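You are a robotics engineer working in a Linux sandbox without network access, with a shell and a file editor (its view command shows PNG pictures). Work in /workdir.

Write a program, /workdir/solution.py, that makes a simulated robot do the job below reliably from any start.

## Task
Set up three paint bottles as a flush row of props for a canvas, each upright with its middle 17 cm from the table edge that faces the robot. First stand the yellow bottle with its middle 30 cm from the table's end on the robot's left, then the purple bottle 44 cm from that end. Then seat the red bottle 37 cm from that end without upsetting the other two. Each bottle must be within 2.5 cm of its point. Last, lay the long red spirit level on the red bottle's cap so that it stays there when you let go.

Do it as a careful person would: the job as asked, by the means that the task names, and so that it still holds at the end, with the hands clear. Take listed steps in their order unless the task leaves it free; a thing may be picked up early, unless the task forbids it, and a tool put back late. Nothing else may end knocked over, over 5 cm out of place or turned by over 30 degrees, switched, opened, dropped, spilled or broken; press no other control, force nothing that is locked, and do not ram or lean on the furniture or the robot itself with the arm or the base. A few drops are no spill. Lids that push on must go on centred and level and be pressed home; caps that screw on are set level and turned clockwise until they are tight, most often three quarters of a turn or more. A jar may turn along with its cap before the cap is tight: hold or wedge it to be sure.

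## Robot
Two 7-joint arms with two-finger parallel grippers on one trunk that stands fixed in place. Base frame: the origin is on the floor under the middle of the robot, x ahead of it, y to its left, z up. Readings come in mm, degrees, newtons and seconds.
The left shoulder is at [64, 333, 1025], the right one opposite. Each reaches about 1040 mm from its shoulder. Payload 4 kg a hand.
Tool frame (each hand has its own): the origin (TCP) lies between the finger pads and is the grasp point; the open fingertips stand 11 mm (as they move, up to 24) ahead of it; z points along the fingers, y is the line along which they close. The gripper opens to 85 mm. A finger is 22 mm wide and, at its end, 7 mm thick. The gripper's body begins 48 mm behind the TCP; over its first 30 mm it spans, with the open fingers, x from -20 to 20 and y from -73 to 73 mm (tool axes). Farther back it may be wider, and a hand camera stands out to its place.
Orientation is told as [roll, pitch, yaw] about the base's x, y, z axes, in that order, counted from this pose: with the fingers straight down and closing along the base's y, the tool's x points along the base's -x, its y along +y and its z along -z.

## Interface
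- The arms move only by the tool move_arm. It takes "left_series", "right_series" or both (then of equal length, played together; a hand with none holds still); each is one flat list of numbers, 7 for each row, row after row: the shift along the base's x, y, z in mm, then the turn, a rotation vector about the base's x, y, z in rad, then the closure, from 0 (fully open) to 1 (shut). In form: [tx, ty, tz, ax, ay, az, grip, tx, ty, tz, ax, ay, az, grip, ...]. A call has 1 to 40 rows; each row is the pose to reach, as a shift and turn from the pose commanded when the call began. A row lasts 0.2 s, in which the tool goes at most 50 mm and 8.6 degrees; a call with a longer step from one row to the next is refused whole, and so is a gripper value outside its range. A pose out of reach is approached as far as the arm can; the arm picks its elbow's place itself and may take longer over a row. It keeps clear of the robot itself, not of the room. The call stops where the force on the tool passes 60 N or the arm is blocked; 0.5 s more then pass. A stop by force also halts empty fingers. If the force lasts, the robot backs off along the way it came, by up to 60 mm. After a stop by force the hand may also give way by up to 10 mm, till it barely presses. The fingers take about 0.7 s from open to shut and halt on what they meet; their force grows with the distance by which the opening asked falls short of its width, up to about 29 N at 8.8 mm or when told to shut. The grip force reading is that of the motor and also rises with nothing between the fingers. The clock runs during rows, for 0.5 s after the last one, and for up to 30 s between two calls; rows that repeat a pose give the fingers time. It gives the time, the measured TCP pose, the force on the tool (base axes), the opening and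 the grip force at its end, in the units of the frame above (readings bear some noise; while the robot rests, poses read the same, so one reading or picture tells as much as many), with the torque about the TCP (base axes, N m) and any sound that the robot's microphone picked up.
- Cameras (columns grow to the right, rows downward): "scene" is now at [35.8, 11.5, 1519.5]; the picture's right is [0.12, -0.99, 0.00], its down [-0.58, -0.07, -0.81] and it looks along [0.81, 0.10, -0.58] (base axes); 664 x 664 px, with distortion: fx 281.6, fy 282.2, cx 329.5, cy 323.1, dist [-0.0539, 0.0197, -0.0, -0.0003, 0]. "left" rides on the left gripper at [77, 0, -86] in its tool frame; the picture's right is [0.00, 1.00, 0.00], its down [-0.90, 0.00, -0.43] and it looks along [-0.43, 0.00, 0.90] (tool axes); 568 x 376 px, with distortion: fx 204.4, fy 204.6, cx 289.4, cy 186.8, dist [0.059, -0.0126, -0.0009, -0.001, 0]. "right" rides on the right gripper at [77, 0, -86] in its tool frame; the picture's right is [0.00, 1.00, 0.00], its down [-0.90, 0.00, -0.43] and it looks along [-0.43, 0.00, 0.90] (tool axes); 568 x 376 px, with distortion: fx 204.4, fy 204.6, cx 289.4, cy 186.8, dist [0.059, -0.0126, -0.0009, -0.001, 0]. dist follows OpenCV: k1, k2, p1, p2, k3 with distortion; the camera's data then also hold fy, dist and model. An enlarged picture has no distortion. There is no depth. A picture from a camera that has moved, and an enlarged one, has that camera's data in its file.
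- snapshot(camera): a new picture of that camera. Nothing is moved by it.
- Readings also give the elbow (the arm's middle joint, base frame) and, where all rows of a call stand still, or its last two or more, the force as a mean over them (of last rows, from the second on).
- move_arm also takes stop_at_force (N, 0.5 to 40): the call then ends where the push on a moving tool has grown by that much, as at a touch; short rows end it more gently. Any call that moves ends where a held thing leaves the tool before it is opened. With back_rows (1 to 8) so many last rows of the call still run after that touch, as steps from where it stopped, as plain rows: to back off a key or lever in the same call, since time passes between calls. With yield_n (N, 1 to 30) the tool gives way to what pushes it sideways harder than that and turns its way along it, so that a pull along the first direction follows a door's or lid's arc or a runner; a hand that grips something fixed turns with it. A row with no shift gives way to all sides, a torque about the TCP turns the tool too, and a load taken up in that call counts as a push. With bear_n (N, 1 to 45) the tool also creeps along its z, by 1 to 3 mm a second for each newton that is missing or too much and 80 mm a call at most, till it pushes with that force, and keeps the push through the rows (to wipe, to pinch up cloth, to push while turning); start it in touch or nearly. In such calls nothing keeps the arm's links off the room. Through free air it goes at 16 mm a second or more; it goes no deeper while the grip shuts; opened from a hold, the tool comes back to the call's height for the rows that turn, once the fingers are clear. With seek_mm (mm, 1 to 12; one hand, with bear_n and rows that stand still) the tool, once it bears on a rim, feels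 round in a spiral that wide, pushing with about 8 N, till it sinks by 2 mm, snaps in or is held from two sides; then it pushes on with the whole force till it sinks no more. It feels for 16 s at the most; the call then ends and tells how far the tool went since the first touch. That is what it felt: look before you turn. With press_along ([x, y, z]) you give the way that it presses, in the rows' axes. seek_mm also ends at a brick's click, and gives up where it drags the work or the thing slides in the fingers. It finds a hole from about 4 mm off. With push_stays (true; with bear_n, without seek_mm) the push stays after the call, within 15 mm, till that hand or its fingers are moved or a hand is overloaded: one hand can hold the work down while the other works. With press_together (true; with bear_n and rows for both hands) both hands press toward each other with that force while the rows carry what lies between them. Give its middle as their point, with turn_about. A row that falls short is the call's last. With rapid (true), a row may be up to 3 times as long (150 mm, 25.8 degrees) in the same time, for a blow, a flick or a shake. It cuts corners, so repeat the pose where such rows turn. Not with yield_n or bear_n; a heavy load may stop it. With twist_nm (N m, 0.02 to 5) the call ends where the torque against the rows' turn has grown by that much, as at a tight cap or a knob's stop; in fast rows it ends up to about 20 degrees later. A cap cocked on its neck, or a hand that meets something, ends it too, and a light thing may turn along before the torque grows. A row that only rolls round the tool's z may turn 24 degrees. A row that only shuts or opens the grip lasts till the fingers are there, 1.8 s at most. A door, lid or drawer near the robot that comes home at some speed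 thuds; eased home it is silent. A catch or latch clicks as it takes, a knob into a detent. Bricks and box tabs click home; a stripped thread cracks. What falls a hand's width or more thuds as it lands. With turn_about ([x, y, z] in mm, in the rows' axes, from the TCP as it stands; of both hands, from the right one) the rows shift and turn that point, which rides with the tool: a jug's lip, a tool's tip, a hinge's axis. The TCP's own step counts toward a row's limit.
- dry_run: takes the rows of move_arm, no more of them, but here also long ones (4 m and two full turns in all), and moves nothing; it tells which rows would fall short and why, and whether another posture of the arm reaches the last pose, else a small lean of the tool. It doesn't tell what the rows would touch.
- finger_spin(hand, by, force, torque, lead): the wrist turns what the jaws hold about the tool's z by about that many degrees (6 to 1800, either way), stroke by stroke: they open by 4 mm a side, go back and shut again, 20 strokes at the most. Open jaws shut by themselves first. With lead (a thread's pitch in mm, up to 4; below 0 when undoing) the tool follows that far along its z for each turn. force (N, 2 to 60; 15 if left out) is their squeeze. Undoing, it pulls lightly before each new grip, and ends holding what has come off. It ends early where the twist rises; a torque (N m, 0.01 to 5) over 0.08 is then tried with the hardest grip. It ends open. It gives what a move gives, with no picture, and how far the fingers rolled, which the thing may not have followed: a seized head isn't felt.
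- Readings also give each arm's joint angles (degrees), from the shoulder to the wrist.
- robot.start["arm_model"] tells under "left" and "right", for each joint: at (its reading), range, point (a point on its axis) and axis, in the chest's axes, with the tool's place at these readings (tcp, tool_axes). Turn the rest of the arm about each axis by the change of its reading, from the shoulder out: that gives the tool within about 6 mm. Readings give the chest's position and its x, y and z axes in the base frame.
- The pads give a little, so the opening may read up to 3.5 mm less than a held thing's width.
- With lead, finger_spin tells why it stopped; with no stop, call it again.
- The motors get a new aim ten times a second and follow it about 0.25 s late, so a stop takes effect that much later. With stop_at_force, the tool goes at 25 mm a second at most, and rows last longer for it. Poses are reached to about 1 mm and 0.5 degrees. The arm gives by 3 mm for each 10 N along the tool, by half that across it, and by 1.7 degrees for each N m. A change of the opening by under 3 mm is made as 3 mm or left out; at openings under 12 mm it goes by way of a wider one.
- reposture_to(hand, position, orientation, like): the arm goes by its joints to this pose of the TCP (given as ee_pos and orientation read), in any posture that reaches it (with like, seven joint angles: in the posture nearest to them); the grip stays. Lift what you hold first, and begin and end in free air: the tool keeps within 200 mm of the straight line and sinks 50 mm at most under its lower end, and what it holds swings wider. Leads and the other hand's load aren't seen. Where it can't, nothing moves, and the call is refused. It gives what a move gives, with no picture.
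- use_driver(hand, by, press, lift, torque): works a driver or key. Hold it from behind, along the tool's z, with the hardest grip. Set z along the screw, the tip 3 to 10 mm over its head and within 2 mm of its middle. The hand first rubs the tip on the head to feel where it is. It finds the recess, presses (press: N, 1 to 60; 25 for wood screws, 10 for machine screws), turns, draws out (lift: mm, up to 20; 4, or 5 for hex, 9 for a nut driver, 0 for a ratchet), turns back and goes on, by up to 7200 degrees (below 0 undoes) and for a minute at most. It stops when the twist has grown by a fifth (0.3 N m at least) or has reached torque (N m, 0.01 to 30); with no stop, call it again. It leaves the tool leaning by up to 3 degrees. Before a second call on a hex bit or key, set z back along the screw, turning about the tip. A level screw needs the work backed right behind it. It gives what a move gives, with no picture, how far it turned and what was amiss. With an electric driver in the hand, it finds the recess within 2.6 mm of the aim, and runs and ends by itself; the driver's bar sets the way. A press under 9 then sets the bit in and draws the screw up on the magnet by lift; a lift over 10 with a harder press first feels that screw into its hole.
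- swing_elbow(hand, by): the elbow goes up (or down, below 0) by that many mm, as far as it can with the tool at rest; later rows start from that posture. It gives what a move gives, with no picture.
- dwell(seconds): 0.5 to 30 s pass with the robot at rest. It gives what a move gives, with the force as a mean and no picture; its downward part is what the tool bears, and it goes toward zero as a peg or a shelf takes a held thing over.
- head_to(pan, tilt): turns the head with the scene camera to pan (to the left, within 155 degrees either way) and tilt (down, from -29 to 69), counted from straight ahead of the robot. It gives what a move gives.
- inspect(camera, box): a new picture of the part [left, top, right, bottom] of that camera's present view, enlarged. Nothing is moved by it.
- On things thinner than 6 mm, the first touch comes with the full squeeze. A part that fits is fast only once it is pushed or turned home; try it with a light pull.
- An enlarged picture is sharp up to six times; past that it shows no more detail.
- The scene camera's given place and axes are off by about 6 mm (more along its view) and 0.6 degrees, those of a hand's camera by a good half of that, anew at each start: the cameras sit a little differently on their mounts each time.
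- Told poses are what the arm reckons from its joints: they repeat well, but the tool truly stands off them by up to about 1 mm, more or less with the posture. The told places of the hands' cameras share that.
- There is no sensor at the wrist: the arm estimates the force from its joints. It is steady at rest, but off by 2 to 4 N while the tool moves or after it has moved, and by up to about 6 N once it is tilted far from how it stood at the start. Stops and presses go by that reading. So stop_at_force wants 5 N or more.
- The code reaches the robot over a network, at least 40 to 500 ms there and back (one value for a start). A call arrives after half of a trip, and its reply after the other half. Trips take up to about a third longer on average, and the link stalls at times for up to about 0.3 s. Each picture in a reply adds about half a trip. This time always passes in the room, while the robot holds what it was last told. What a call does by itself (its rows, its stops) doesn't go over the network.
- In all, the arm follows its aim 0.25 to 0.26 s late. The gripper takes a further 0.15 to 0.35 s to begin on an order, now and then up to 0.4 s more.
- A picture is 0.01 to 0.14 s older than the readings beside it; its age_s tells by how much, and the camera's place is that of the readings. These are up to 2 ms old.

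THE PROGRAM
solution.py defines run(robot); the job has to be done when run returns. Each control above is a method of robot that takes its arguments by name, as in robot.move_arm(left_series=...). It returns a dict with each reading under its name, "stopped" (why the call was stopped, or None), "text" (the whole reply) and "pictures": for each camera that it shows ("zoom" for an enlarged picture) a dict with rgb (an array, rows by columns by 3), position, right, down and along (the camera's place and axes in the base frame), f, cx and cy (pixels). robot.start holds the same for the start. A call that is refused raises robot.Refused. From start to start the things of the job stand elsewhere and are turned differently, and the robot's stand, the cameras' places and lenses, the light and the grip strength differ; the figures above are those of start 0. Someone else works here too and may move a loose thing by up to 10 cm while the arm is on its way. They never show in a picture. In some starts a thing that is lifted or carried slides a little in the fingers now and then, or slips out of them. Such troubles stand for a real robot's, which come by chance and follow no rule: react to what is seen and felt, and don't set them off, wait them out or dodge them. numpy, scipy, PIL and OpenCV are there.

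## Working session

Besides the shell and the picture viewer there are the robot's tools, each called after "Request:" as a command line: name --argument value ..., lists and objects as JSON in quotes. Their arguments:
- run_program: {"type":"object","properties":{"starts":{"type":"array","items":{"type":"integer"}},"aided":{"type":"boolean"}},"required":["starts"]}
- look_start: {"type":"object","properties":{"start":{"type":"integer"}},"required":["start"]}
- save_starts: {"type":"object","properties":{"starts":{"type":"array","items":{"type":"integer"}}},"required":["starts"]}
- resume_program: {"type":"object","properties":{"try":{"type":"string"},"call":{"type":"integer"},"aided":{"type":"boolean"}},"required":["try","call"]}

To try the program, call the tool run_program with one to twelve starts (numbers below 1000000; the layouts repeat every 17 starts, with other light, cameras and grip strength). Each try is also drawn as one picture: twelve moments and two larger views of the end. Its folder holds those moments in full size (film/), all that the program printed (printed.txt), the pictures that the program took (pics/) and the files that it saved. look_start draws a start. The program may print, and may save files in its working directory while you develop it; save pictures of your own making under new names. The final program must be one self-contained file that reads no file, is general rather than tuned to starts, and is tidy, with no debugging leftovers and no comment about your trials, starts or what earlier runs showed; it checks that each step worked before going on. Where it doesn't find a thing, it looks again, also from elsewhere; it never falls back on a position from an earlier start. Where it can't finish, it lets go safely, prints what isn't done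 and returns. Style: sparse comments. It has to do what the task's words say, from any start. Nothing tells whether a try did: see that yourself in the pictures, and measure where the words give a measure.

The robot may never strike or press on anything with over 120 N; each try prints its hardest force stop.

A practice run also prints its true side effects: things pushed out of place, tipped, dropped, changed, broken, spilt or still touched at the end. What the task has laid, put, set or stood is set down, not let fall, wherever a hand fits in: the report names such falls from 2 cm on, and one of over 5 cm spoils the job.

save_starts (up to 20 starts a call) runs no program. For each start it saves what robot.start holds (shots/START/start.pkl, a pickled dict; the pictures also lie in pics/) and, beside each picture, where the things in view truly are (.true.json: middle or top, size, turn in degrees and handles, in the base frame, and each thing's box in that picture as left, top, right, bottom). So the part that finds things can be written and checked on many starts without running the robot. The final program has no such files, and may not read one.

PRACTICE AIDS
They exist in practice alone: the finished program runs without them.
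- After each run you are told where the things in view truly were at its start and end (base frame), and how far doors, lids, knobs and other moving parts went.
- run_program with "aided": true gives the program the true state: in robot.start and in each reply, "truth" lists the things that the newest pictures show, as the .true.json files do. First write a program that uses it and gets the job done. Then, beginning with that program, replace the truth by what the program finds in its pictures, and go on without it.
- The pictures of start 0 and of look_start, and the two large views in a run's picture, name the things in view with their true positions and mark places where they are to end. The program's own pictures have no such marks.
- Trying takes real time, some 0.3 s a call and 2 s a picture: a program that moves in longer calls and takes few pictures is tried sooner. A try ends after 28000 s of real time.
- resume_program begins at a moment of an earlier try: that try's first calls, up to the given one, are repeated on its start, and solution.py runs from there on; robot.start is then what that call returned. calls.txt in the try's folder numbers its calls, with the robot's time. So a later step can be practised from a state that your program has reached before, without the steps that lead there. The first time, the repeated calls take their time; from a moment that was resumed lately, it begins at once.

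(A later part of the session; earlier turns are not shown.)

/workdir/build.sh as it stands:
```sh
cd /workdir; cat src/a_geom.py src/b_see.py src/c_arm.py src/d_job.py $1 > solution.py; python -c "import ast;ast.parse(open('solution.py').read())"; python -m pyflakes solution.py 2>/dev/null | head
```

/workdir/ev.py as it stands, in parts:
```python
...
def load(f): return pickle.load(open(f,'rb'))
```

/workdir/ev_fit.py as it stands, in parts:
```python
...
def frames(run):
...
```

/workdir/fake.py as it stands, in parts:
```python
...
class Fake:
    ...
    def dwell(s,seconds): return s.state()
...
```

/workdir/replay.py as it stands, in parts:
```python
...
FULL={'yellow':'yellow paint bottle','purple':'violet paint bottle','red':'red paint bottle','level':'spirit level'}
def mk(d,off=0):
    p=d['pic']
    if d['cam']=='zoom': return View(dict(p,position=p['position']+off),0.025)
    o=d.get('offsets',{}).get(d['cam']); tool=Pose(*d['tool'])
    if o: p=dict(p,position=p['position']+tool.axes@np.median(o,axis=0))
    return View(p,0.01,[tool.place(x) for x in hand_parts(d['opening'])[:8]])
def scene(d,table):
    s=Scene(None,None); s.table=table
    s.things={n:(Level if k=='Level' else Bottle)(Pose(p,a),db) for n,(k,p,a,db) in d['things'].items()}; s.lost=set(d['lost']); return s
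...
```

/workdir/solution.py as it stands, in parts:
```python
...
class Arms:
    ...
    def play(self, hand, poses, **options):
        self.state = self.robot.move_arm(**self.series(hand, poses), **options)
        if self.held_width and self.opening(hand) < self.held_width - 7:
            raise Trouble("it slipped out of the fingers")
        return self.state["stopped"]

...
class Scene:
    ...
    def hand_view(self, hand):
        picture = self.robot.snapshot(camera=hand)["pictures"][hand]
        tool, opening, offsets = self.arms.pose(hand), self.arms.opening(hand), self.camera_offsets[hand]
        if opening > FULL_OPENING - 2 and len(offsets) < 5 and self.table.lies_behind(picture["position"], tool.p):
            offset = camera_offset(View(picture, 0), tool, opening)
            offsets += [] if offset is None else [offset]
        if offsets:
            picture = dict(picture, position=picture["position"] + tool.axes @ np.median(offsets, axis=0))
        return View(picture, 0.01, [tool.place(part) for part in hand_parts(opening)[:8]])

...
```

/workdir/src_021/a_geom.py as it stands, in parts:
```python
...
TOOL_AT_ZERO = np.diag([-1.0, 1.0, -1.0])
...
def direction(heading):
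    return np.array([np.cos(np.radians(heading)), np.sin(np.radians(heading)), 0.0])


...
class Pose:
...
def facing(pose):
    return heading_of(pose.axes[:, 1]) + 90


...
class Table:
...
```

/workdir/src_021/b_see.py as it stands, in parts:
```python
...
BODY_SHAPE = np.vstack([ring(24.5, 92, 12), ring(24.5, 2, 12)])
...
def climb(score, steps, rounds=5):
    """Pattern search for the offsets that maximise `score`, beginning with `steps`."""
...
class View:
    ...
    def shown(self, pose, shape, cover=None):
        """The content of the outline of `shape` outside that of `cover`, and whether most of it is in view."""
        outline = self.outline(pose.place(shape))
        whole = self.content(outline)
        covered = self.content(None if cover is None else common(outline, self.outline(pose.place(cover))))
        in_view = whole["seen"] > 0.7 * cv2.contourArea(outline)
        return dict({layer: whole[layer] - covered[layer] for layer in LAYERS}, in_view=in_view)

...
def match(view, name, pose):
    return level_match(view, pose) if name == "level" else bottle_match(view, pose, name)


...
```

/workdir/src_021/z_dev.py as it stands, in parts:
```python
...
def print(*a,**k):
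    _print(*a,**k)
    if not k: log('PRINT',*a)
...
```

Request:
run_program --starts '[213,214,215,216,217,218,219,220]'

```text
start 213: the program ran to its end; ended at 202 s after 109 calls; force stops 0; side effects: none; picture: runs/024_start213/film.png
truly, at the start (base frame, mm): yellow paint bottle middle [753.0, 220.0, 961.0], turned -90.0 degrees; island front edge top [655.0, -360.0, 900.0], turned -90.0 degrees; violet paint bottle middle [678.0, -202.0, 961.0], turned 170.0 degrees; red paint bottle middle [975.0, 20.0, 961.0], turned -111.0 degrees; spirit level middle [577.0, 59.0, 926.0], turned -99.0 degrees; lid middle [975.0, 20.0, 1018.0], turned -111.0 degrees; lid middle [678.0, -202.0, 1018.0], turned 170.0 degrees; lid middle [753.0, 220.0, 1018.0], turned -90.0 degrees
truly, at the end (base frame, mm): yellow paint bottle middle [700.0, 79.0, 961.0], turned -95.0 degrees; island front edge top [655.0, -360.0, 900.0], turned -90.0 degrees; violet paint bottle middle [702.0, -73.0, 961.0], turned 174.0 degrees; red paint bottle middle [700.0, 3.0, 961.0], turned -92.0 degrees; spirit level middle [702.0, 2.0, 1052.0], turned -180.0 degrees; lid middle [700.0, 3.0, 1018.0], turned -92.0 degrees
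truly, parts that move: left island drawer slides from 0 (shut) to 400 (open) mm: 0 at the start, 0 to 0 on the way, 0 at the end
The three bottles stand and the level lies on the red cap.

start 214: the program ran to its end; ended at 222 s after 104 calls; force stops 0; side effects: none; picture: runs/024_start214/film.png
truly, at the start (base frame, mm): yellow paint bottle middle [683.0, 220.0, 961.0], turned -90.0 degrees; island front edge top [605.0, -360.0, 900.0], turned -90.0 degrees; violet paint bottle middle [671.0, -253.0, 961.0], turned 84.0 degrees; red paint bottle middle [893.0, -29.0, 961.0], turned -17.0 degrees; spirit level middle [522.0, -60.0, 926.0], turned 95.0 degrees; lid middle [893.0, -29.0, 1018.0], turned -17.0 degrees; lid middle [671.0, -253.0, 1018.0], turned 84.0 degrees
truly, at the end (base frame, mm): yellow paint bottle middle [651.0, 77.0, 961.0], turned -94.0 degrees; island front edge top [605.0, -360.0, 900.0], turned -90.0 degrees; violet paint bottle middle [652.0, -75.0, 961.0], turned 90.0 degrees; red paint bottle middle [651.0, 1.0, 961.0], turned -37.0 degrees; spirit level middle [653.0, 1.0, 1052.0], turned 180.0 degrees; lid middle [651.0, 1.0, 1018.0], turned -37.0 degrees; green rag middle [814.0, -704.0, 1007.0], its own corners [[902.0, -690.0, 911.0], [722.0, -707.0, 922.0], [739.0, -708.0, 962.0], [868.0, -733.0, 988.0]], 10% lying open
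truly, parts that move: left island drawer slides from 0 (shut) to 400 (open) mm: 0 at the start, 0 to 0 on the way, 0 at the end
The three bottles stand and the level lies on the red cap.

start 215: the program ran to its end; ended at 201 s after 109 calls; force stops 0; side effects: none; picture: runs/024_start215/film.png
truly, at the start (base frame, mm): yellow paint bottle middle [705.0, 170.0, 961.0], turned -90.0 degrees; violet paint bottle middle [710.0, -190.0, 961.0], turned 101.0 degrees; red paint bottle middle [890.0, -45.0, 961.0], turned -105.0 degrees; spirit level middle [557.0, -205.0, 926.0], turned -85.0 degrees; lid middle [890.0, -45.0, 1018.0], turned -105.0 degrees; lid middle [710.0, -190.0, 1018.0], turned 101.0 degrees
truly, at the end (base frame, mm): yellow paint bottle middle [651.0, 28.0, 961.0], turned -90.0 degrees; island front edge top [605.0, -410.0, 900.0], turned -90.0 degrees; violet paint bottle middle [650.0, -124.0, 961.0], turned 96.0 degrees; red paint bottle middle [651.0, -47.0, 961.0], turned -123.0 degrees; spirit level middle [652.0, -44.0, 1052.0], turned 0.0 degrees; lid middle [651.0, -47.0, 1018.0], turned -123.0 degrees
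truly, parts that move: left island drawer slides from 0 (shut) to 400 (open) mm: 0 at the start, 0 to 0 on the way, 0 at the end
The three bottles stand and the level lies on the red cap.

start 216: the program ran to its end; ended at 229 s after 103 calls; force stops 0; side effects: none; picture: runs/024_start216/film.png
truly, at the start (base frame, mm): yellow paint bottle middle [700.0, 151.0, 961.0], turned -90.0 degrees; violet paint bottle middle [722.0, -227.0, 961.0], turned 66.0 degrees; red paint bottle middle [870.0, -109.0, 961.0], turned 97.0 degrees; spirit level middle [612.0, -106.0, 926.0], turned -99.0 degrees; lid middle [870.0, -109.0, 1018.0], turned 97.0 degrees; lid middle [722.0, -227.0, 1018.0], turned 66.0 degrees
truly, at the end (base frame, mm): yellow paint bottle middle [699.0, 26.0, 961.0], turned -95.0 degrees; island front edge top [655.0, -410.0, 900.0], turned -90.0 degrees; violet paint bottle middle [700.0, -125.0, 961.0], turned 65.0 degrees; red paint bottle middle [700.0, -49.0, 961.0], turned 72.0 degrees; spirit level middle [701.0, -48.0, 1052.0], turned -180.0 degrees; lid middle [700.0, -49.0, 1018.0], turned 72.0 degrees
truly, parts that move: left island drawer slides from 0 (shut) to 400 (open) mm: 0 at the start, 0 to 0 on the way, 0 at the end
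The three bottles stand and the level lies on the red cap.

start 217: the program ran to its end; ended at 235 s after 131 calls; force stops 0; side effects: none; picture: runs/024_start217/film.png
truly, at the start (base frame, mm): yellow paint bottle middle [682.0, 220.0, 961.0], turned -90.0 degrees; island front edge top [605.0, -360.0, 900.0], turned -90.0 degrees; violet paint bottle middle [696.0, -139.0, 961.0], turned -164.0 degrees; red paint bottle middle [906.0, 66.0, 961.0], turned 83.0 degrees; spirit level middle [572.0, 0.0, 926.0], turned -90.0 degrees; lid middle [906.0, 66.0, 1018.0], turned 83.0 degrees; lid middle [696.0, -139.0, 1018.0], turned -164.0 degrees
truly, at the end (base frame, mm): yellow paint bottle middle [648.0, 75.0, 961.0], turned -92.0 degrees; island front edge top [605.0, -360.0, 900.0], turned -90.0 degrees; violet paint bottle middle [648.0, -75.0, 961.0], turned -167.0 degrees; red paint bottle middle [647.0, 0.0, 961.0], turned 58.0 degrees; spirit level middle [646.0, 0.0, 1052.0], turned 0.0 degrees; lid middle [647.0, 0.0, 1018.0], turned 58.0 degrees; green rag middle [814.0, -704.0, 1007.0], its own corners [[902.0, -690.0, 911.0], [722.0, -707.0, 922.0], [739.0, -708.0, 962.0], [868.0, -733.0, 988.0]], 10% lying open
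truly, parts that move: left island drawer slides from 0 (shut) to 400 (open) mm: 0 at the start, 0 to 0 on the way, 0 at the end
The three bottles stand and the level lies on the red cap.

start 218: the program ran to its end; ended at 382 s after 206 calls; force stops 0; side effects: none; picture: runs/024_start218/film.png
truly, at the start (base frame, mm): yellow paint bottle middle [598.0, 220.0, 961.0], turned -90.0 degrees; island front edge top [605.0, -360.0, 900.0], turned -90.0 degrees; violet paint bottle middle [597.0, -166.0, 961.0], turned 42.0 degrees; red paint bottle middle [815.0, -43.0, 961.0], turned 16.0 degrees; spirit level middle [512.0, 89.0, 926.0], turned 88.0 degrees; lid middle [815.0, -43.0, 1018.0], turned 16.0 degrees; lid middle [597.0, -166.0, 1018.0], turned 42.0 degrees; lid middle [698.0, -320.0, 1018.0], turned -90.0 degrees
truly, at the end (base frame, mm): yellow paint bottle middle [651.0, 79.0, 961.0], turned -64.0 degrees; island front edge top [605.0, -360.0, 900.0], turned -90.0 degrees; violet paint bottle middle [651.0, -73.0, 961.0], turned 31.0 degrees; red paint bottle middle [651.0, 2.0, 961.0], turned -12.0 degrees; spirit level middle [652.0, 4.0, 1052.0], turned -1.0 degrees; lid middle [651.0, 2.0, 1018.0], turned -12.0 degrees; lid middle [698.0, -320.0, 1018.0], turned -90.0 degrees; green rag middle [814.0, -703.0, 1007.0], its own corners [[902.0, -690.0, 911.0], [723.0, -707.0, 922.0], [739.0, -708.0, 962.0], [868.0, -732.0, 988.0]], 10% lying open
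truly, parts that move: left island drawer slides from 0 (shut) to 400 (open) mm: 0 at the start, 0 to 0 on the way, 0 at the end
Trouble: the yellow slid in the fingers
Trouble: the arm can't reach a pose
Trouble: the purple slid in the fingers
The three bottles stand and the level lies on the red cap.

start 219: the program ran to its end; ended at 322 s after 147 calls; force stops 0; side effects: none; picture: runs/024_start219/film.png
truly, at the start (base frame, mm): yellow paint bottle middle [562.0, 270.0, 961.0], turned -90.0 degrees; island front edge top [555.0, -310.0, 900.0], turned -90.0 degrees; violet paint bottle middle [633.0, -115.0, 961.0], turned -103.0 degrees; red paint bottle middle [742.0, 54.0, 961.0], turned -116.0 degrees; spirit level middle [491.0, -39.0, 926.0], turned 96.0 degrees; lid middle [742.0, 54.0, 1018.0], turned -116.0 degrees; lid middle [633.0, -115.0, 1018.0], turned -103.0 degrees; lid middle [662.0, -270.0, 1018.0], turned -90.0 degrees; green paint bottle middle [662.0, -270.0, 961.0], turned -90.0 degrees; lid middle [562.0, 270.0, 1018.0], turned -90.0 degrees
truly, at the end (base frame, mm): yellow paint bottle middle [601.0, 126.0, 961.0], turned -77.0 degrees; island front edge top [555.0, -310.0, 900.0], turned -90.0 degrees; violet paint bottle middle [600.0, -26.0, 961.0], turned -111.0 degrees; red paint bottle middle [599.0, 49.0, 961.0], turned -126.0 degrees; spirit level middle [599.0, 50.0, 1052.0], turned -1.0 degrees; lid middle [599.0, 49.0, 1018.0], turned -126.0 degrees; green rag middle [764.0, -654.0, 1007.0], its own corners [[852.0, -640.0, 911.0], [672.0, -657.0, 922.0], [689.0, -658.0, 962.0], [818.0, -683.0, 988.0]], 10% lying open; lid middle [727.0, 370.0, 1018.0], turned -47.0 degrees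; rag box flap middle [821.0, -737.0, 1112.0], turned to 0.0 degrees (shut 0.0, open 88.0); cardboard rag box middle [760.0, -737.0, 986.0], turned -90.0 degrees; lid middle [662.0, -270.0, 1018.0], turned -90.0 degrees; used large cup middle [806.0, -530.0, 960.0], turned -90.0 degrees; blue paint bottle middle [727.0, 370.0, 961.0], turned -47.0 degrees
truly, parts that move: rag box flap turns from 0 (shut) to 88 (open) degrees: 0 at the start, 0 to 0 on the way, 0 at the end; left island drawer slides from 0 (shut) to 400 (open) mm: 0 at the start, 0 to 0 on the way, 0 at the end
Trouble: it slipped out of the fingers
Trouble: it slipped out of the fingers
The three bottles stand and the level lies on the red cap.

start 220: the program ran to its end; ended at 262 s after 128 calls; force stops 0; side effects: none; picture: runs/024_start220/film.png
truly, at the start (base frame, mm): yellow paint bottle middle [708.0, 220.0, 961.0], turned -90.0 degrees; island front edge top [605.0, -360.0, 900.0], turned -90.0 degrees; violet paint bottle middle [671.0, -292.0, 961.0], turned -15.0 degrees; red paint bottle middle [911.0, -13.0, 961.0], turned -160.0 degrees; spirit level middle [598.0, 0.0, 926.0], turned -90.0 degrees; lid middle [911.0, -13.0, 1018.0], turned -160.0 degrees; lid middle [671.0, -292.0, 1018.0], turned -15.0 degrees; lid middle [808.0, -320.0, 1018.0], turned -90.0 degrees
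truly, at the end (base frame, mm): yellow paint bottle middle [649.0, 74.0, 961.0], turned -92.0 degrees; island front edge top [605.0, -360.0, 900.0], turned -90.0 degrees; violet paint bottle middle [649.0, -75.0, 961.0], turned -4.0 degrees; red paint bottle middle [649.0, 0.0, 961.0], turned 179.0 degrees; spirit level middle [649.0, -1.0, 1052.0], turned -179.0 degrees; lid middle [649.0, 0.0, 1018.0], turned 179.0 degrees; green rag middle [814.0, -703.0, 1007.0], its own corners [[902.0, -690.0, 911.0], [723.0, -707.0, 922.0], [739.0, -708.0, 962.0], [868.0, -732.0, 988.0]], 10% lying open
truly, parts that move: left island drawer slides from 0 (shut) to 400 (open) mm: 0 at the start, 0 to 0 on the way, 0 at the end
The three bottles stand and the level lies on the red cap.
```

View /workdir/runs/023_start212/film.png

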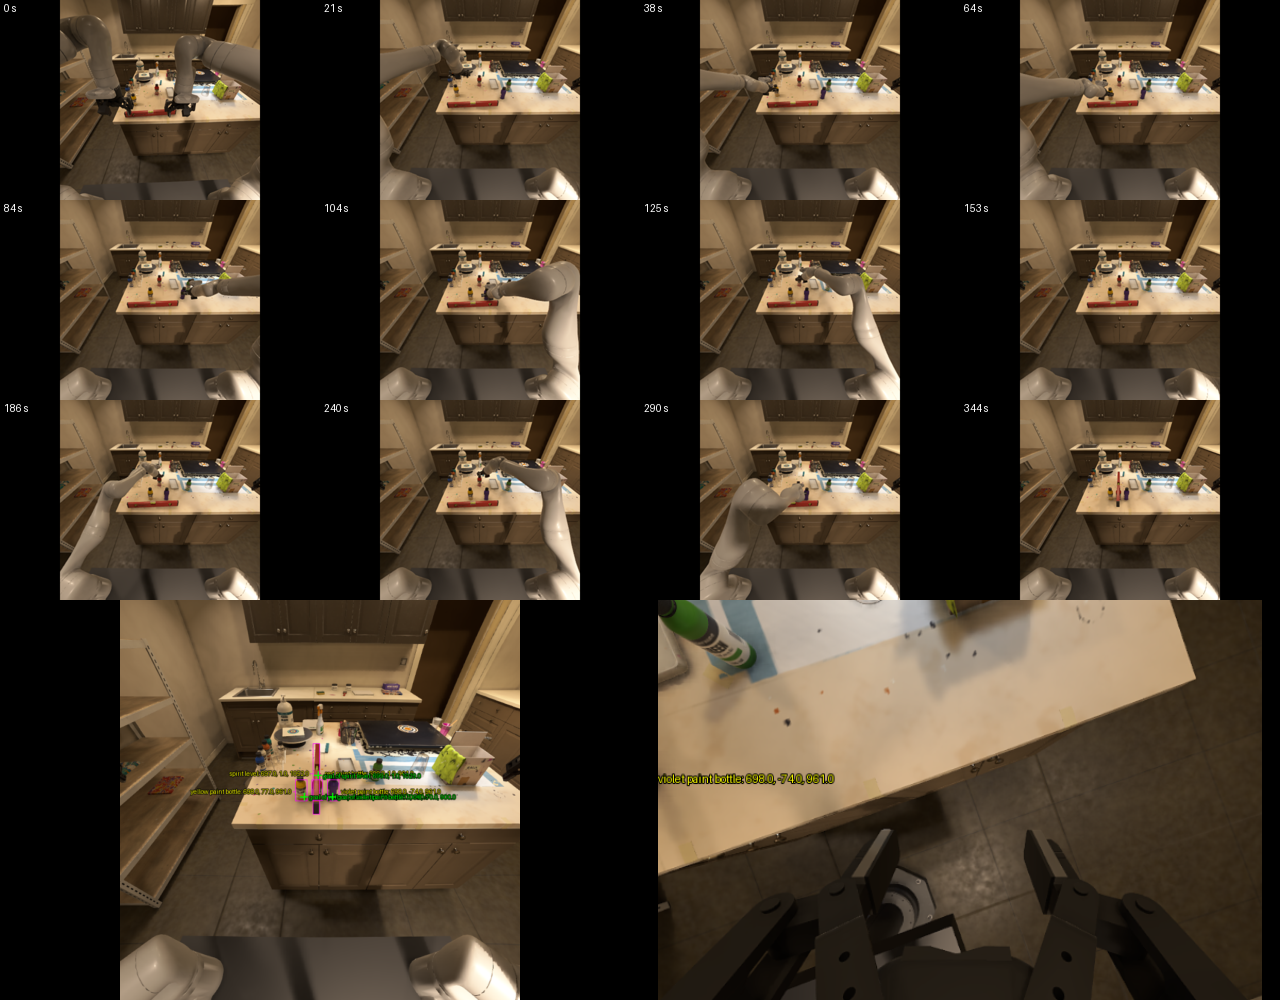

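View /workdir/runs/024_start218/film.png

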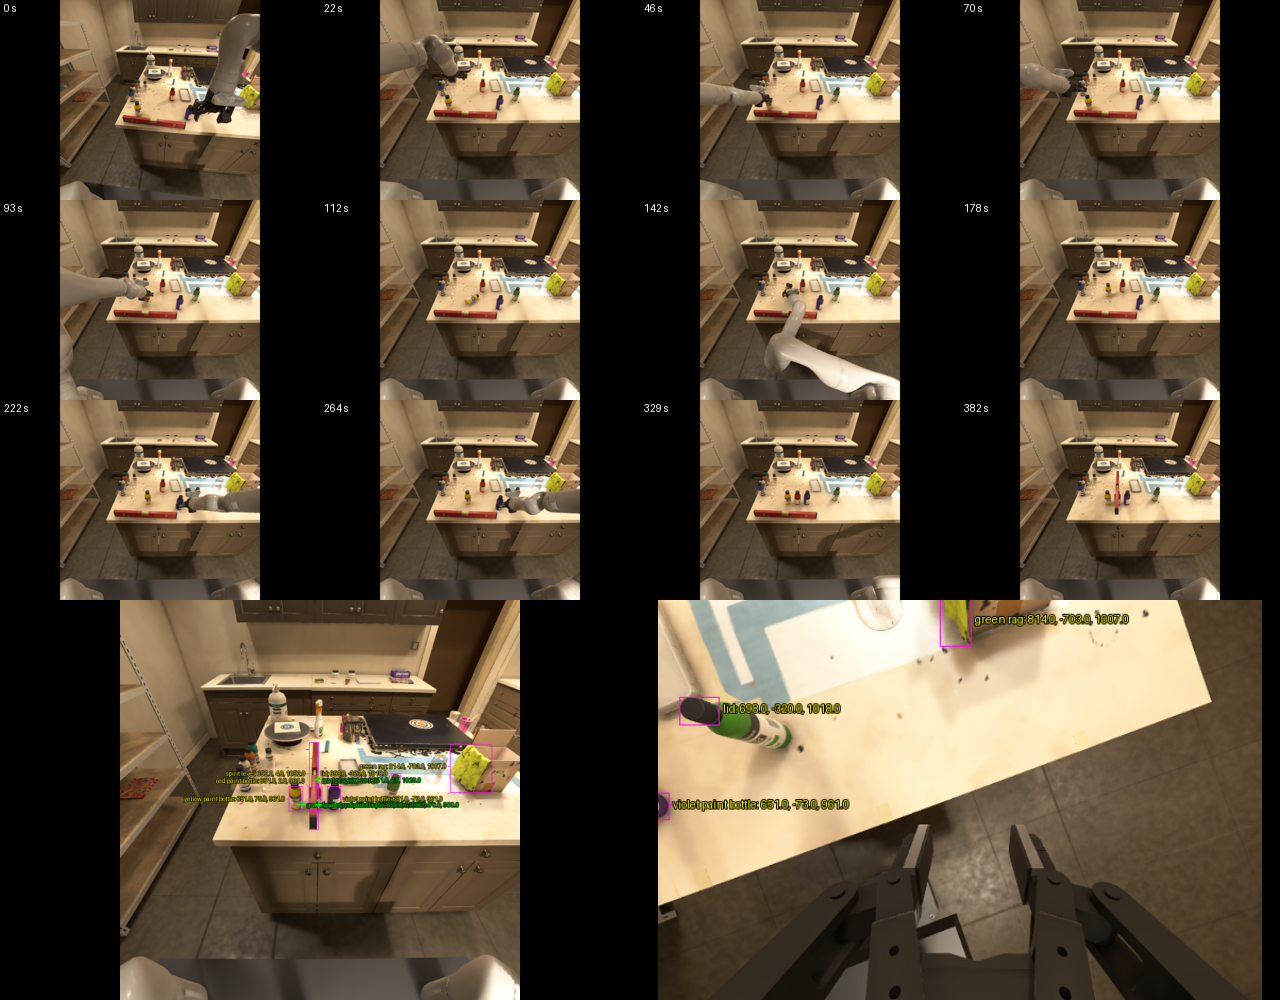

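```bash
cd /workdir; md5sum solution.py; head -100 runs/024_start218/calls.txt | tr '\n' ';' | sed 's/move_arm/m/g;s/ s / /g;s/snapshot/S/g'; echo; ls runs/024_start218/pics | grep png | head -40 | tr '\n' ' '
```

```text
9abce2b362cdee422bb737ed156296d9  solution.py
1 8.6 reposture_to;2 15.9 reposture_to;3 17.1 head_to;4 17.2 inspect;5 21.6 m;6 21.7 S;7 24.7 m;8 24.9 S;9 27.8 m;10 27.9 S;11 33.6 m;12 33.7 S;13 35.2 m;14 36.6 m;15 36.8 S;16 39.3 m;17 41.5 m;18 41.6 S;19 43.6 m;20 43.8 S;21 46.1 dwell;22 47.4 m;23 48.7 m;24 48.8 S;25 50.9 m;26 52.3 m;27 55.0 m;28 56.3 m;29 59.6 m;30 61.7 reposture_to;31 62.9 head_to;32 63.0 inspect;33 70.2 m;34 70.3 S;35 72.6 m;36 72.8 S;37 74.5 m;38 76.0 m;39 76.1 S;40 78.6 m;41 80.5 m;42 80.7 S;43 82.8 m;44 82.9 S;45 86.5 m;46 87.3 m;47 88.2 m;48 89.0 m;49 90.6 dwell;50 91.8 m;51 93.1 m;52 93.2 S;53 95.0 m;54 96.2 m;55 98.9 m;56 100.1 m;57 104.3 m;58 108.4 reposture_to;59 109.5 head_to;60 109.7 inspect;61 111.6 dry_run;62 116.5 m;63 116.6 S;64 119.0 m;65 119.1 S;66 121.2 m;67 122.8 m;68 122.9 S;69 125.4 m;70 127.3 m;71 127.5 S;72 129.8 m;73 129.9 S;74 131.9 m;75 132.1 S;76 138.6 m;77 138.7 S;78 142.4 m;79 143.7 m;80 144.9 m;81 147.5 m;82 149.2 dwell;83 149.3 S;84 154.1 m;85 160.7 m;86 168.8 reposture_to;87 173.9 reposture_to;88 177.8 reposture_to;89 183.3 m;90 183.4 S;91 185.7 m;92 185.9 S;93 187.6 m;94 189.0 m;95 189.2 S;96 191.7 m;97 193.8 m;98 194.0 S;99 196.1 m;100 196.2 S;
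000_left.png 000_right.png 000_scene.png 006_zoom.png 009_left.png 011_left.png 014_left.png 017_left.png 020_left.png 024_left.png 026_left.png 031_left.png 041_zoom.png 044_left.png 046_left.png 050_left.png 053_left.png 056_left.png 065_left.png 076_zoom.png 080_right.png 083_right.png 086_right.png 090_right.png 092_right.png 094_right.png 097_right.png 104_right.png 114_right.png 116_right.png 120_right.png 123_right.png 125_right.png 128_right.png 135_right.png 138_right.png 140_right.png 144_right.png 147_right.png 149_right.png 
```

```bash
cd /workdir && sh build.sh src/z_dev.py && python - <<'E'
import cv2,numpy as np
d='runs/024_start218/pics/'
a=[cv2.imread(d+f) for f in ('053_left.png','056_left.png','065_left.png')]
z=cv2.imread(d+'076_zoom.png'); z=cv2.resize(z[int(z.shape[0]*.15):int(z.shape[0]*.81)],(568,376))
cv2.imwrite('v/a.jpg',np.vstack([np.hstack(a[:2]),np.hstack([a[2],z])]))
E
```

```text
(no output)
```

Request:
run_program --starts '[218]' --aided true

```text
start 218: the program ran to its end; ended at 249 s after 129 calls; force stops 0; side effects: none; picture: runs/025_start218/film.png
truly, at the start (base frame, mm): yellow paint bottle middle [598.0, 220.0, 961.0], turned -90.0 degrees; island front edge top [605.0, -360.0, 900.0], turned -90.0 degrees; violet paint bottle middle [597.0, -166.0, 961.0], turned 42.0 degrees; red paint bottle middle [815.0, -43.0, 961.0], turned 16.0 degrees; spirit level middle [512.0, 89.0, 926.0], turned 88.0 degrees; lid middle [815.0, -43.0, 1018.0], turned 16.0 degrees; lid middle [597.0, -166.0, 1018.0], turned 42.0 degrees; lid middle [698.0, -320.0, 1018.0], turned -90.0 degrees
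truly, at the end (base frame, mm): yellow paint bottle middle [650.0, 80.0, 961.0], turned -92.0 degrees; island front edge top [605.0, -360.0, 900.0], turned -90.0 degrees; violet paint bottle middle [651.0, -73.0, 961.0], turned 36.0 degrees; red paint bottle middle [650.0, 4.0, 961.0], turned 45.0 degrees; spirit level middle [651.0, 7.0, 1052.0], turned -1.0 degrees; lid middle [650.0, 4.0, 1018.0], turned 45.0 degrees; lid middle [698.0, -320.0, 1018.0], turned -90.0 degrees; green rag middle [814.0, -703.0, 1007.0], its own corners [[902.0, -690.0, 911.0], [723.0, -707.0, 922.0], [739.0, -708.0, 962.0], [868.0, -732.0, 988.0]], 10% lying open
truly, parts that move: left island drawer slides from 0 (shut) to 400 (open) mm: 0 at the start, 0 to 0 on the way, 0 at the end
Trouble: it slipped out of the fingers
The three bottles stand and the level lies on the red cap.
```

View /workdir/v/a.jpg

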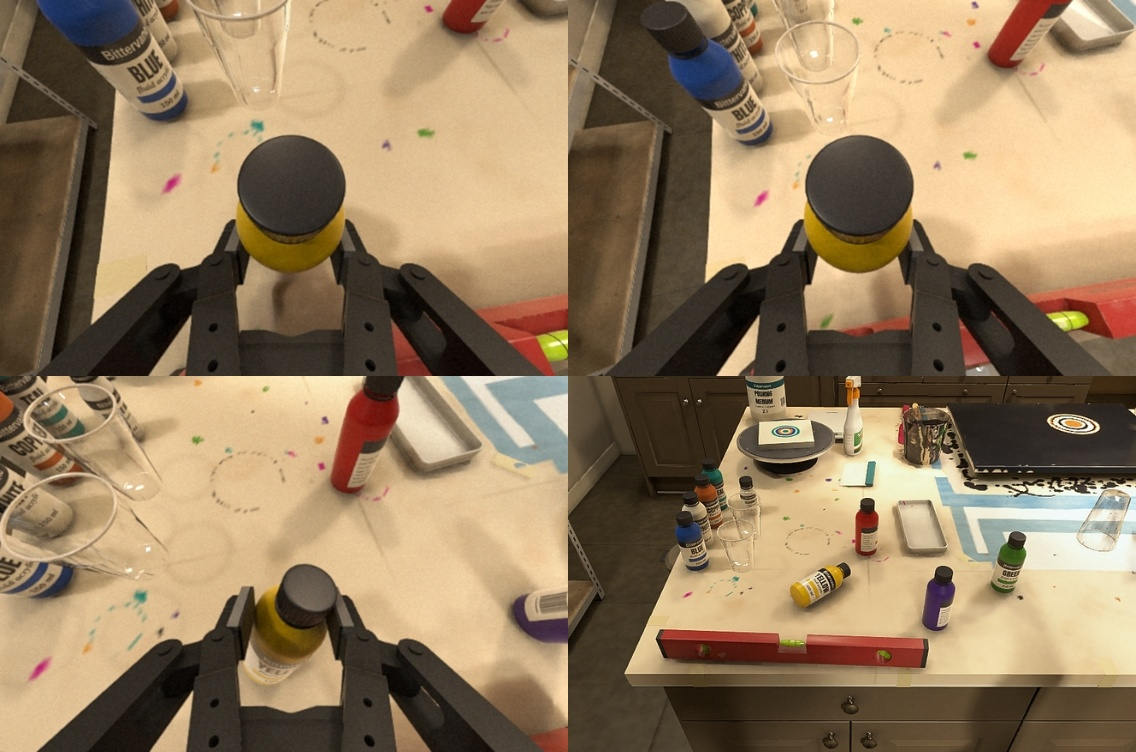

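```bash
cd /workdir && python - <<'E'
import json,numpy as np
for f in ('053','056','065'):
    j=json.load(open(f'runs/024_start218/pics/{f}_left.json'))
    r,d,a,p=(np.array(j[k]) for k in ('right','down','along','position'))
    x=-0.9*d-0.43*a; z=-0.43*d+0.9*a; x/=np.linalg.norm(x); z/=np.linalg.norm(z)
    print(f,np.round(p-77*x+86*z,1),'pitch',round(np.degrees(np.arcsin(-z[2])),1),'heading',round(np.degrees(np.arctan2(z[1],z[0])),1),'roll',round(np.degrees(np.arcsin(r[2])),1))
E
```

```text
053 [587.8 222.8 960.5] pitch 43.7 heading -11.9 roll 0.0
056 [ 588.   222.7 1006.2] pitch 43.7 heading -11.9 roll 0.0
065 [ 641.5   81.6 1008.3] pitch 43.2 heading -13.7 roll -0.3
```

```bash
cd /workdir && sed -n 28,100p runs/025_start218/log.txt | grep -v "see " | cut -c1-170
```

```text
12 snapshot left
13 move_arm left 36.3 [522.2, 236.0, 1026.1] [-0.1, 46.0, 168.7] w 85.1 F [0.7, 1.3, 0.2] J [-3, 2, -14, 129, 11, 4, -11]  
14 move_arm left 37.7 [548.4, 230.2, 997.6] [-0.1, 45.9, 168.6] w 85.1 F [-0.7, 1.1, 0.0] J [15, 8, 4, 128, 14, -2, -14]  
15 snapshot left
16 move_arm left 40.5 [588.1, 222.1, 960.5] [0.0, 45.9, 168.2] w 85.1 F [-0.1, 0.1, 0.4] J [16, 17, 5, 125, 14, -9, -14]  
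>> take ['yellow']
17 move_arm left 42.9 [587.7, 222.1, 960.4] [0.0, 45.9, 168.2] w 46.8 F [-0.5, 0.0, 0.2] J [16, 17, 6, 126, 14, -9, -14]  
      T yellow [598.0, 220.0, 962.0] -90.0 0
18 snapshot left
19 move_arm left 45.5 [587.7, 222.1, 1005.4] [0.0, 45.9, 168.2] w 46.8 F [-0.3, -0.6, -3.6] J [9, 12, -3, 121, 15, 1, -15]  
      T yellow [598.0, 220.0, 1006.0] -90.0 0
20 snapshot left
      load slide 0.7 mid [599.2, 219.9, 1006.6]
21 move_arm left 49.0 [639.3, 81.2, 1005.0] [0.2, 46.4, 166.1] w 46.8 F [1.8, 0.6, -3.6] J [43, 23, 21, 106, 11, 7, -24]  
      T yellow [649.0, 79.0, 1006.0] -92.0 0
      T yellow [650.0, 79.0, 1006.0] -92.0 0
22 snapshot left
      load slide 0.3 mid [651.2, 78.5, 1006.6]
>> put []
23 move_arm left 52.8 [639.5, 82.0, 960.4] [0.1, 46.3, 166.0] w 46.8 F [0.8, 1.6, 0.8] J [44, 28, 23, 109, 11, -1, -25] stopped in row 11 (left hand): the force on the to
      T yellow [650.0, 80.0, 962.0] -92.0 0
24 move_arm left 54.0 [639.5, 82.0, 960.4] [0.1, 46.3, 166.0] w 56.0 F [1.0, 1.6, 0.9] J [44, 28, 23, 109, 11, -1, -25]  
      T yellow [650.0, 80.0, 961.0] -92.0 0
25 move_arm left 55.4 [639.5, 82.0, 960.4] [0.1, 46.3, 166.0] w 73.1 F [1.1, 1.5, 1.0] J [44, 28, 23, 109, 11, -1, -25]  
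26 move_arm left 58.1 [572.7, 98.8, 1025.5] [0.0, 46.3, 166.0] w 73.1 F [3.0, 0.1, 0.4] J [60, 15, 37, 116, 13, 7, -26]  
27 dwell left 59.7 [573.0, 98.9, 1025.6] [0.0, 46.3, 166.0] w 73.1 F [3.2, 0.3, -0.2] J [60, 15, 37, 116, 13, 7, -26]  
28 snapshot left
>> stand_bottle ['purple']
29 move_arm left 64.2 [573.0, 98.7, 1140.6] [0.0, 46.3, 166.0] w 73.1 F [0.8, 1.1, -2.2] J [63, 6, 36, 102, 14, 29, -24]  
30 move_arm left 68.4 [440.2, 600.6, 1209.3] [0.1, 25.1, -160.1] w 73.1 F [-0.8, -0.5, 0.4] J [69, -15, 91, 79, 13, 75, 5]  
31 reposture_to left 74.2 [440.3, 600.2, 1210.6] [0.0, 24.9, -159.8] w 73.1 F [-0.4, -1.3, 0.4] J [-36, 4, 6, 77, -10, 75, 22]  
32 move_arm right 77.8 [521.8, -188.0, 1139.3] [0.2, 45.9, -162.7] w 85.1 F [-0.6, 2.4, -0.2] J [-16, -6, -29, 111, -10, 28, 10]  
33 snapshot right
34 move_arm right 80.5 [521.2, -189.4, 1025.9] [-0.2, 45.9, -163.3] w 85.1 F [1.0, 1.8, -0.2] J [-1, 4, -18, 127, 17, 4, -16]  
35 snapshot right
36 move_arm right 82.3 [520.9, -189.1, 1026.2] [-0.1, 45.9, -163.2] w 85.1 F [0.8, 1.6, -0.2] J [-1, 3, -18, 127, 17, 4, -16]  
37 move_arm right 84.0 [549.2, -179.4, 999.2] [-0.1, 46.3, -163.0] w 85.1 F [-0.8, 1.8, 0.0] J [21, 10, 4, 127, 21, -2, -22]  
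38 snapshot right
39 move_arm right 86.7 [585.8, -168.1, 959.5] [-0.1, 46.3, -163.1] w 85.1 F [-0.6, 2.0, -0.4] J [24, 19, 9, 124, 19, -9, -20]  
>> take ['purple']
40 move_arm right 88.6 [585.3, -168.4, 959.9] [-0.2, 45.8, -163.2] w 47.6 F [0.3, 2.7, 0.7] J [23, 18, 8, 124, 20, -8, -20]  
      T purple [597.0, -166.0, 962.0] 42.0 0
41 snapshot right
42 move_arm right 91.0 [585.7, -168.3, 1005.2] [0.1, 46.0, -163.0] w 47.6 F [0.5, 1.3, -3.6] J [16, 13, -1, 120, 22, 1, -21]  
      T purple [598.0, -165.0, 1007.0] 42.0 0
43 snapshot right
      load slide 0.5 mid [598.2, -164.8, 1007.0]
44 move_arm right 94.2 [638.5, -75.8, 1003.5] [-0.1, 45.9, -165.8] w 47.6 F [-0.1, 1.7, -3.0] J [42, 24, 19, 105, 18, 8, -31]  
      T purple [651.0, -73.0, 1005.0] 39.0 0
      T purple [651.0, -73.0, 1006.0] 39.0 0
45 snapshot right
      load slide 1.0 mid [652.0, -72.4, 1006.0]
>> put []
46 move_arm right 98.2 [639.2, -75.2, 960.2] [-0.1, 46.0, -165.8] w 47.3 F [-0.2, 2.0, -0.5] J [45, 28, 22, 108, 17, 0, -32] stopped in row 12 (right hand): the force on 
      T purple [651.0, -73.0, 962.0] 36.0 1
47 move_arm right 99.5 [639.2, -75.2, 960.2] [-0.1, 46.0, -165.8] w 56.8 F [0.0, 1.8, -0.3] J [45, 28, 22, 108, 17, 0, -32]  
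      T purple [651.0, -73.0, 961.0] 36.0 0
48 move_arm right 100.9 [639.2, -75.3, 960.2] [-0.1, 46.0, -165.8] w 73.6 F [-0.1, 1.9, -0.4] J [45, 28, 22, 108, 17, 0, -32]  
49 move_arm right 103.5 [572.8, -92.9, 1026.3] [-0.1, 46.0, -165.8] w 73.6 F [0.7, 1.9, -1.2] J [58, 15, 33, 115, 20, 8, -33]  
```

```bash
cd /workdir && cat > src/z_probe.py <<'E'
def run(robot):
    import pickle
    r=robot.snapshot(camera='left'); d=robot.dwell(seconds=0.5)
    print([ (t['centre'],t['yaw'],t['tilt']) for t in r['truth'] if 'yellow' in t['name']], d['left_ee_pos'],d['left_orientation'],d['left_gripper_width'],d['left_ft_force'])
    pickle.dump((r['pictures']['left'],{k:v for k,v in d.items() if k!='pictures'}),open('probe.pkl','wb'))
E
sh build.sh src/z_probe.py
```

```text
(no output)
```

Request:
resume_program --try "024_start218" --call 49 --aided true

```text
start 218: the program ran to its end; ended at 92 s after 2 calls; force stops 0; side effects: bottle yellow is still touched; bottle yellow/cap is still touched; picture: runs/026_start218/film.png
truly, at the start (base frame, mm): yellow paint bottle middle [598.0, 220.0, 961.0], turned -90.0 degrees; island front edge top [605.0, -360.0, 900.0], turned -90.0 degrees; violet paint bottle middle [597.0, -166.0, 961.0], turned 42.0 degrees; red paint bottle middle [815.0, -43.0, 961.0], turned 16.0 degrees; spirit level middle [512.0, 89.0, 926.0], turned 88.0 degrees; lid middle [815.0, -43.0, 1018.0], turned 16.0 degrees; lid middle [597.0, -166.0, 1018.0], turned 42.0 degrees; lid middle [698.0, -320.0, 1018.0], turned -90.0 degrees
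truly, at the end (base frame, mm): yellow paint bottle middle [640.0, 89.0, 964.0], turned -95.0 degrees; island front edge top [605.0, -360.0, 900.0], turned -90.0 degrees; violet paint bottle middle [597.0, -166.0, 961.0], turned 42.0 degrees; red paint bottle middle [815.0, -43.0, 961.0], turned 16.0 degrees; spirit level middle [512.0, 89.0, 926.0], turned 88.0 degrees; lid middle [815.0, -43.0, 1018.0], turned 16.0 degrees; lid middle [651.0, 71.0, 1017.0], turned -95.0 degrees; plastic cup middle [758.0, 222.0, 947.0], turned -90.0 degrees; lid middle [597.0, -166.0, 1018.0], turned 42.0 degrees; blue paint bottle middle [763.0, 320.0, 961.0], turned -46.0 degrees; plastic cup middle [868.0, 225.0, 947.0], turned -90.0 degrees; left island drawer middle [695.0, -9.0, 755.0], slid to 0.0 (shut 0.0, open 400.0); white paint bottle middle [838.0, 328.0, 961.0], turned -37.0 degrees; lid middle [913.0, 322.0, 1018.0], turned -32.0 degrees; lid middle [968.0, 240.0, 983.0], turned -50.0 degrees; copper paint bottle middle [913.0, 322.0, 961.0], turned -32.0 degrees
truly, parts that move: left island drawer slides from 0 (shut) to 400 (open) mm: 0 at the start, 0 to 0 on the way, 0 at the end
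[([640.0, 89.0, 964.0], -95.0, 21)] [640.9, 82.6, 1008.8] [-0.5, 46.3, 165.6] 45.6 [3.3, 7.6, 15.9]
```

```bash
cd /workdir && python - <<'E'
s=open('src/b_see.py').read()
new='''def fit_lean(view, name, pinch, height):
    """The axis of a bottle that is pinched at `pinch`, `height` above the table, and stands on its foot."""
    def leaning(d):
        axes = Rotation.from_rotvec([d[0], d[1], 0], degrees=True).as_matrix()
        return Pose(pinch + [d[2], d[3], 0] - height * axes[:, 2], axes)

    def score(d):
        pose = leaning(d)
        body = view.shown(pose, BODY_SHAPE)
        return match(view, name, pose).score + W * (body["cap"] + body[name]) - P * np.hypot(d[2], d[3])
    starts = [np.array([x, y, 0, 0]) for x, y in ((0, 0), (15, 0), (-15, 0), (0, 15), (0, -15))]
    best = max((start + climb(lambda d: score(start + d), (5, 5, 3, 3), 3) for start in starts), key=score)
    return leaning(best).axes[:, 2]


'''
open('t_lean_fn.py','w').write(new)
E
cat > t_lean.py <<'E'
from replay import *
from ev_fit import frames
exec(open('t_lean_fn.py').read())
def cases():
    out=[]
    p,st=pickle.load(open('runs/026_start218/probe.pkl','rb'))
    tool=Pose(st['left_ee_pos'],Rotation.from_euler('xyz',st['left_orientation'],degrees=True).as_matrix()@TOOL_AT_ZERO)
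    o=pickle.load(open('runs/025_start218/v018.pkl','rb'))['offsets']
    d=dict(pic=p,cam='left',tool=(tool.p,tool.axes),opening=st['left_gripper_width'],offsets=o)
    out.append(('probe','yellow',d,tool.p+12*direction(facing(tool)),21))
    for r in sorted(glob.glob('runs/009*')+glob.glob('runs/01[1289]*')+glob.glob('runs/022*')):
        for name,f0,fs in frames(r):
            if name=='level' or not fs: continue
            d0=pickle.load(open(f0,'rb')); t=scene(d0,Table(*d0['table'])).things[name]; t0=Pose(*d0['tool'])
            if not t.upright: continue
            f=fs[-1]; d=pickle.load(open(f,'rb')); tool=Pose(*d['tool']); L=d['last'].get(FULL[name])
            if L and L[0][2]<965 and tool.p[2]-t0.p[2]>20: out.append((f[5:-4],name,d,tool.p+12*direction(facing(tool)),L[2]))
    return out
def one(c):
    global W,P
    tag,name,d,pinch,tilt=c; v=mk(d); r=[]
    for W,P in ((0,0),(0,15),(0.2,15)):
        a=fit_lean(v,name,pinch,pinch[2]-900); r.append(np.degrees(np.arcsin(a[:2])))
    return tag,name,round(pinch[2]-900),tilt,*r
if __name__=='__main__':
    import multiprocessing as mp
    with mp.Pool(2) as p:
        for r in p.imap(one,cases()): print(*r)
E
time OMP_NUM_THREADS=1 python t_lean.py
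```

```text
probe yellow 109 21 [  7. -14.] [  7. -14.] [  7. -14.]
009_start28/v066 red 130 0 [0. 0.] [1. 0.] [-1.  1.]
011_start19/v024 yellow 96 1 [ 0. -1.] [ 0. -1.] [ 0. -1.]
011_start19/v047 yellow 106 0 [-1.  1.] [-1.  1.] [-1. -1.]
011_start19/v070 yellow 104 3 [ 2. -1.] [ 2. -1.] [ 2. -1.]
011_start32/v068 red 107 1 [-1. -0.] [-1. -0.] [-1. -0.]
012_start40/v047 purple 107 2 [-6.  2.] [-6. -1.] [-6. -1.]
019_start27/v025 yellow 102 1 [1. 2.] [1. 1.] [0. 1.]
019_start34/v049 purple 107 1 [-2.  2.] [-2.  2.] [-4.  1.]
019_start40/v025 yellow 91 0 [0. 2.] [-1.  1.] [-1.  1.]
019_start40/v048 yellow 96 2 [1. 0.] [1. 0.] [1. 0.]
022_start56/v049 purple 99 1 [-1. -4.] [-1. -0.] [-2.  1.]
real	0m8.116s
user	0m15.133s
sys	0m0.279s
```

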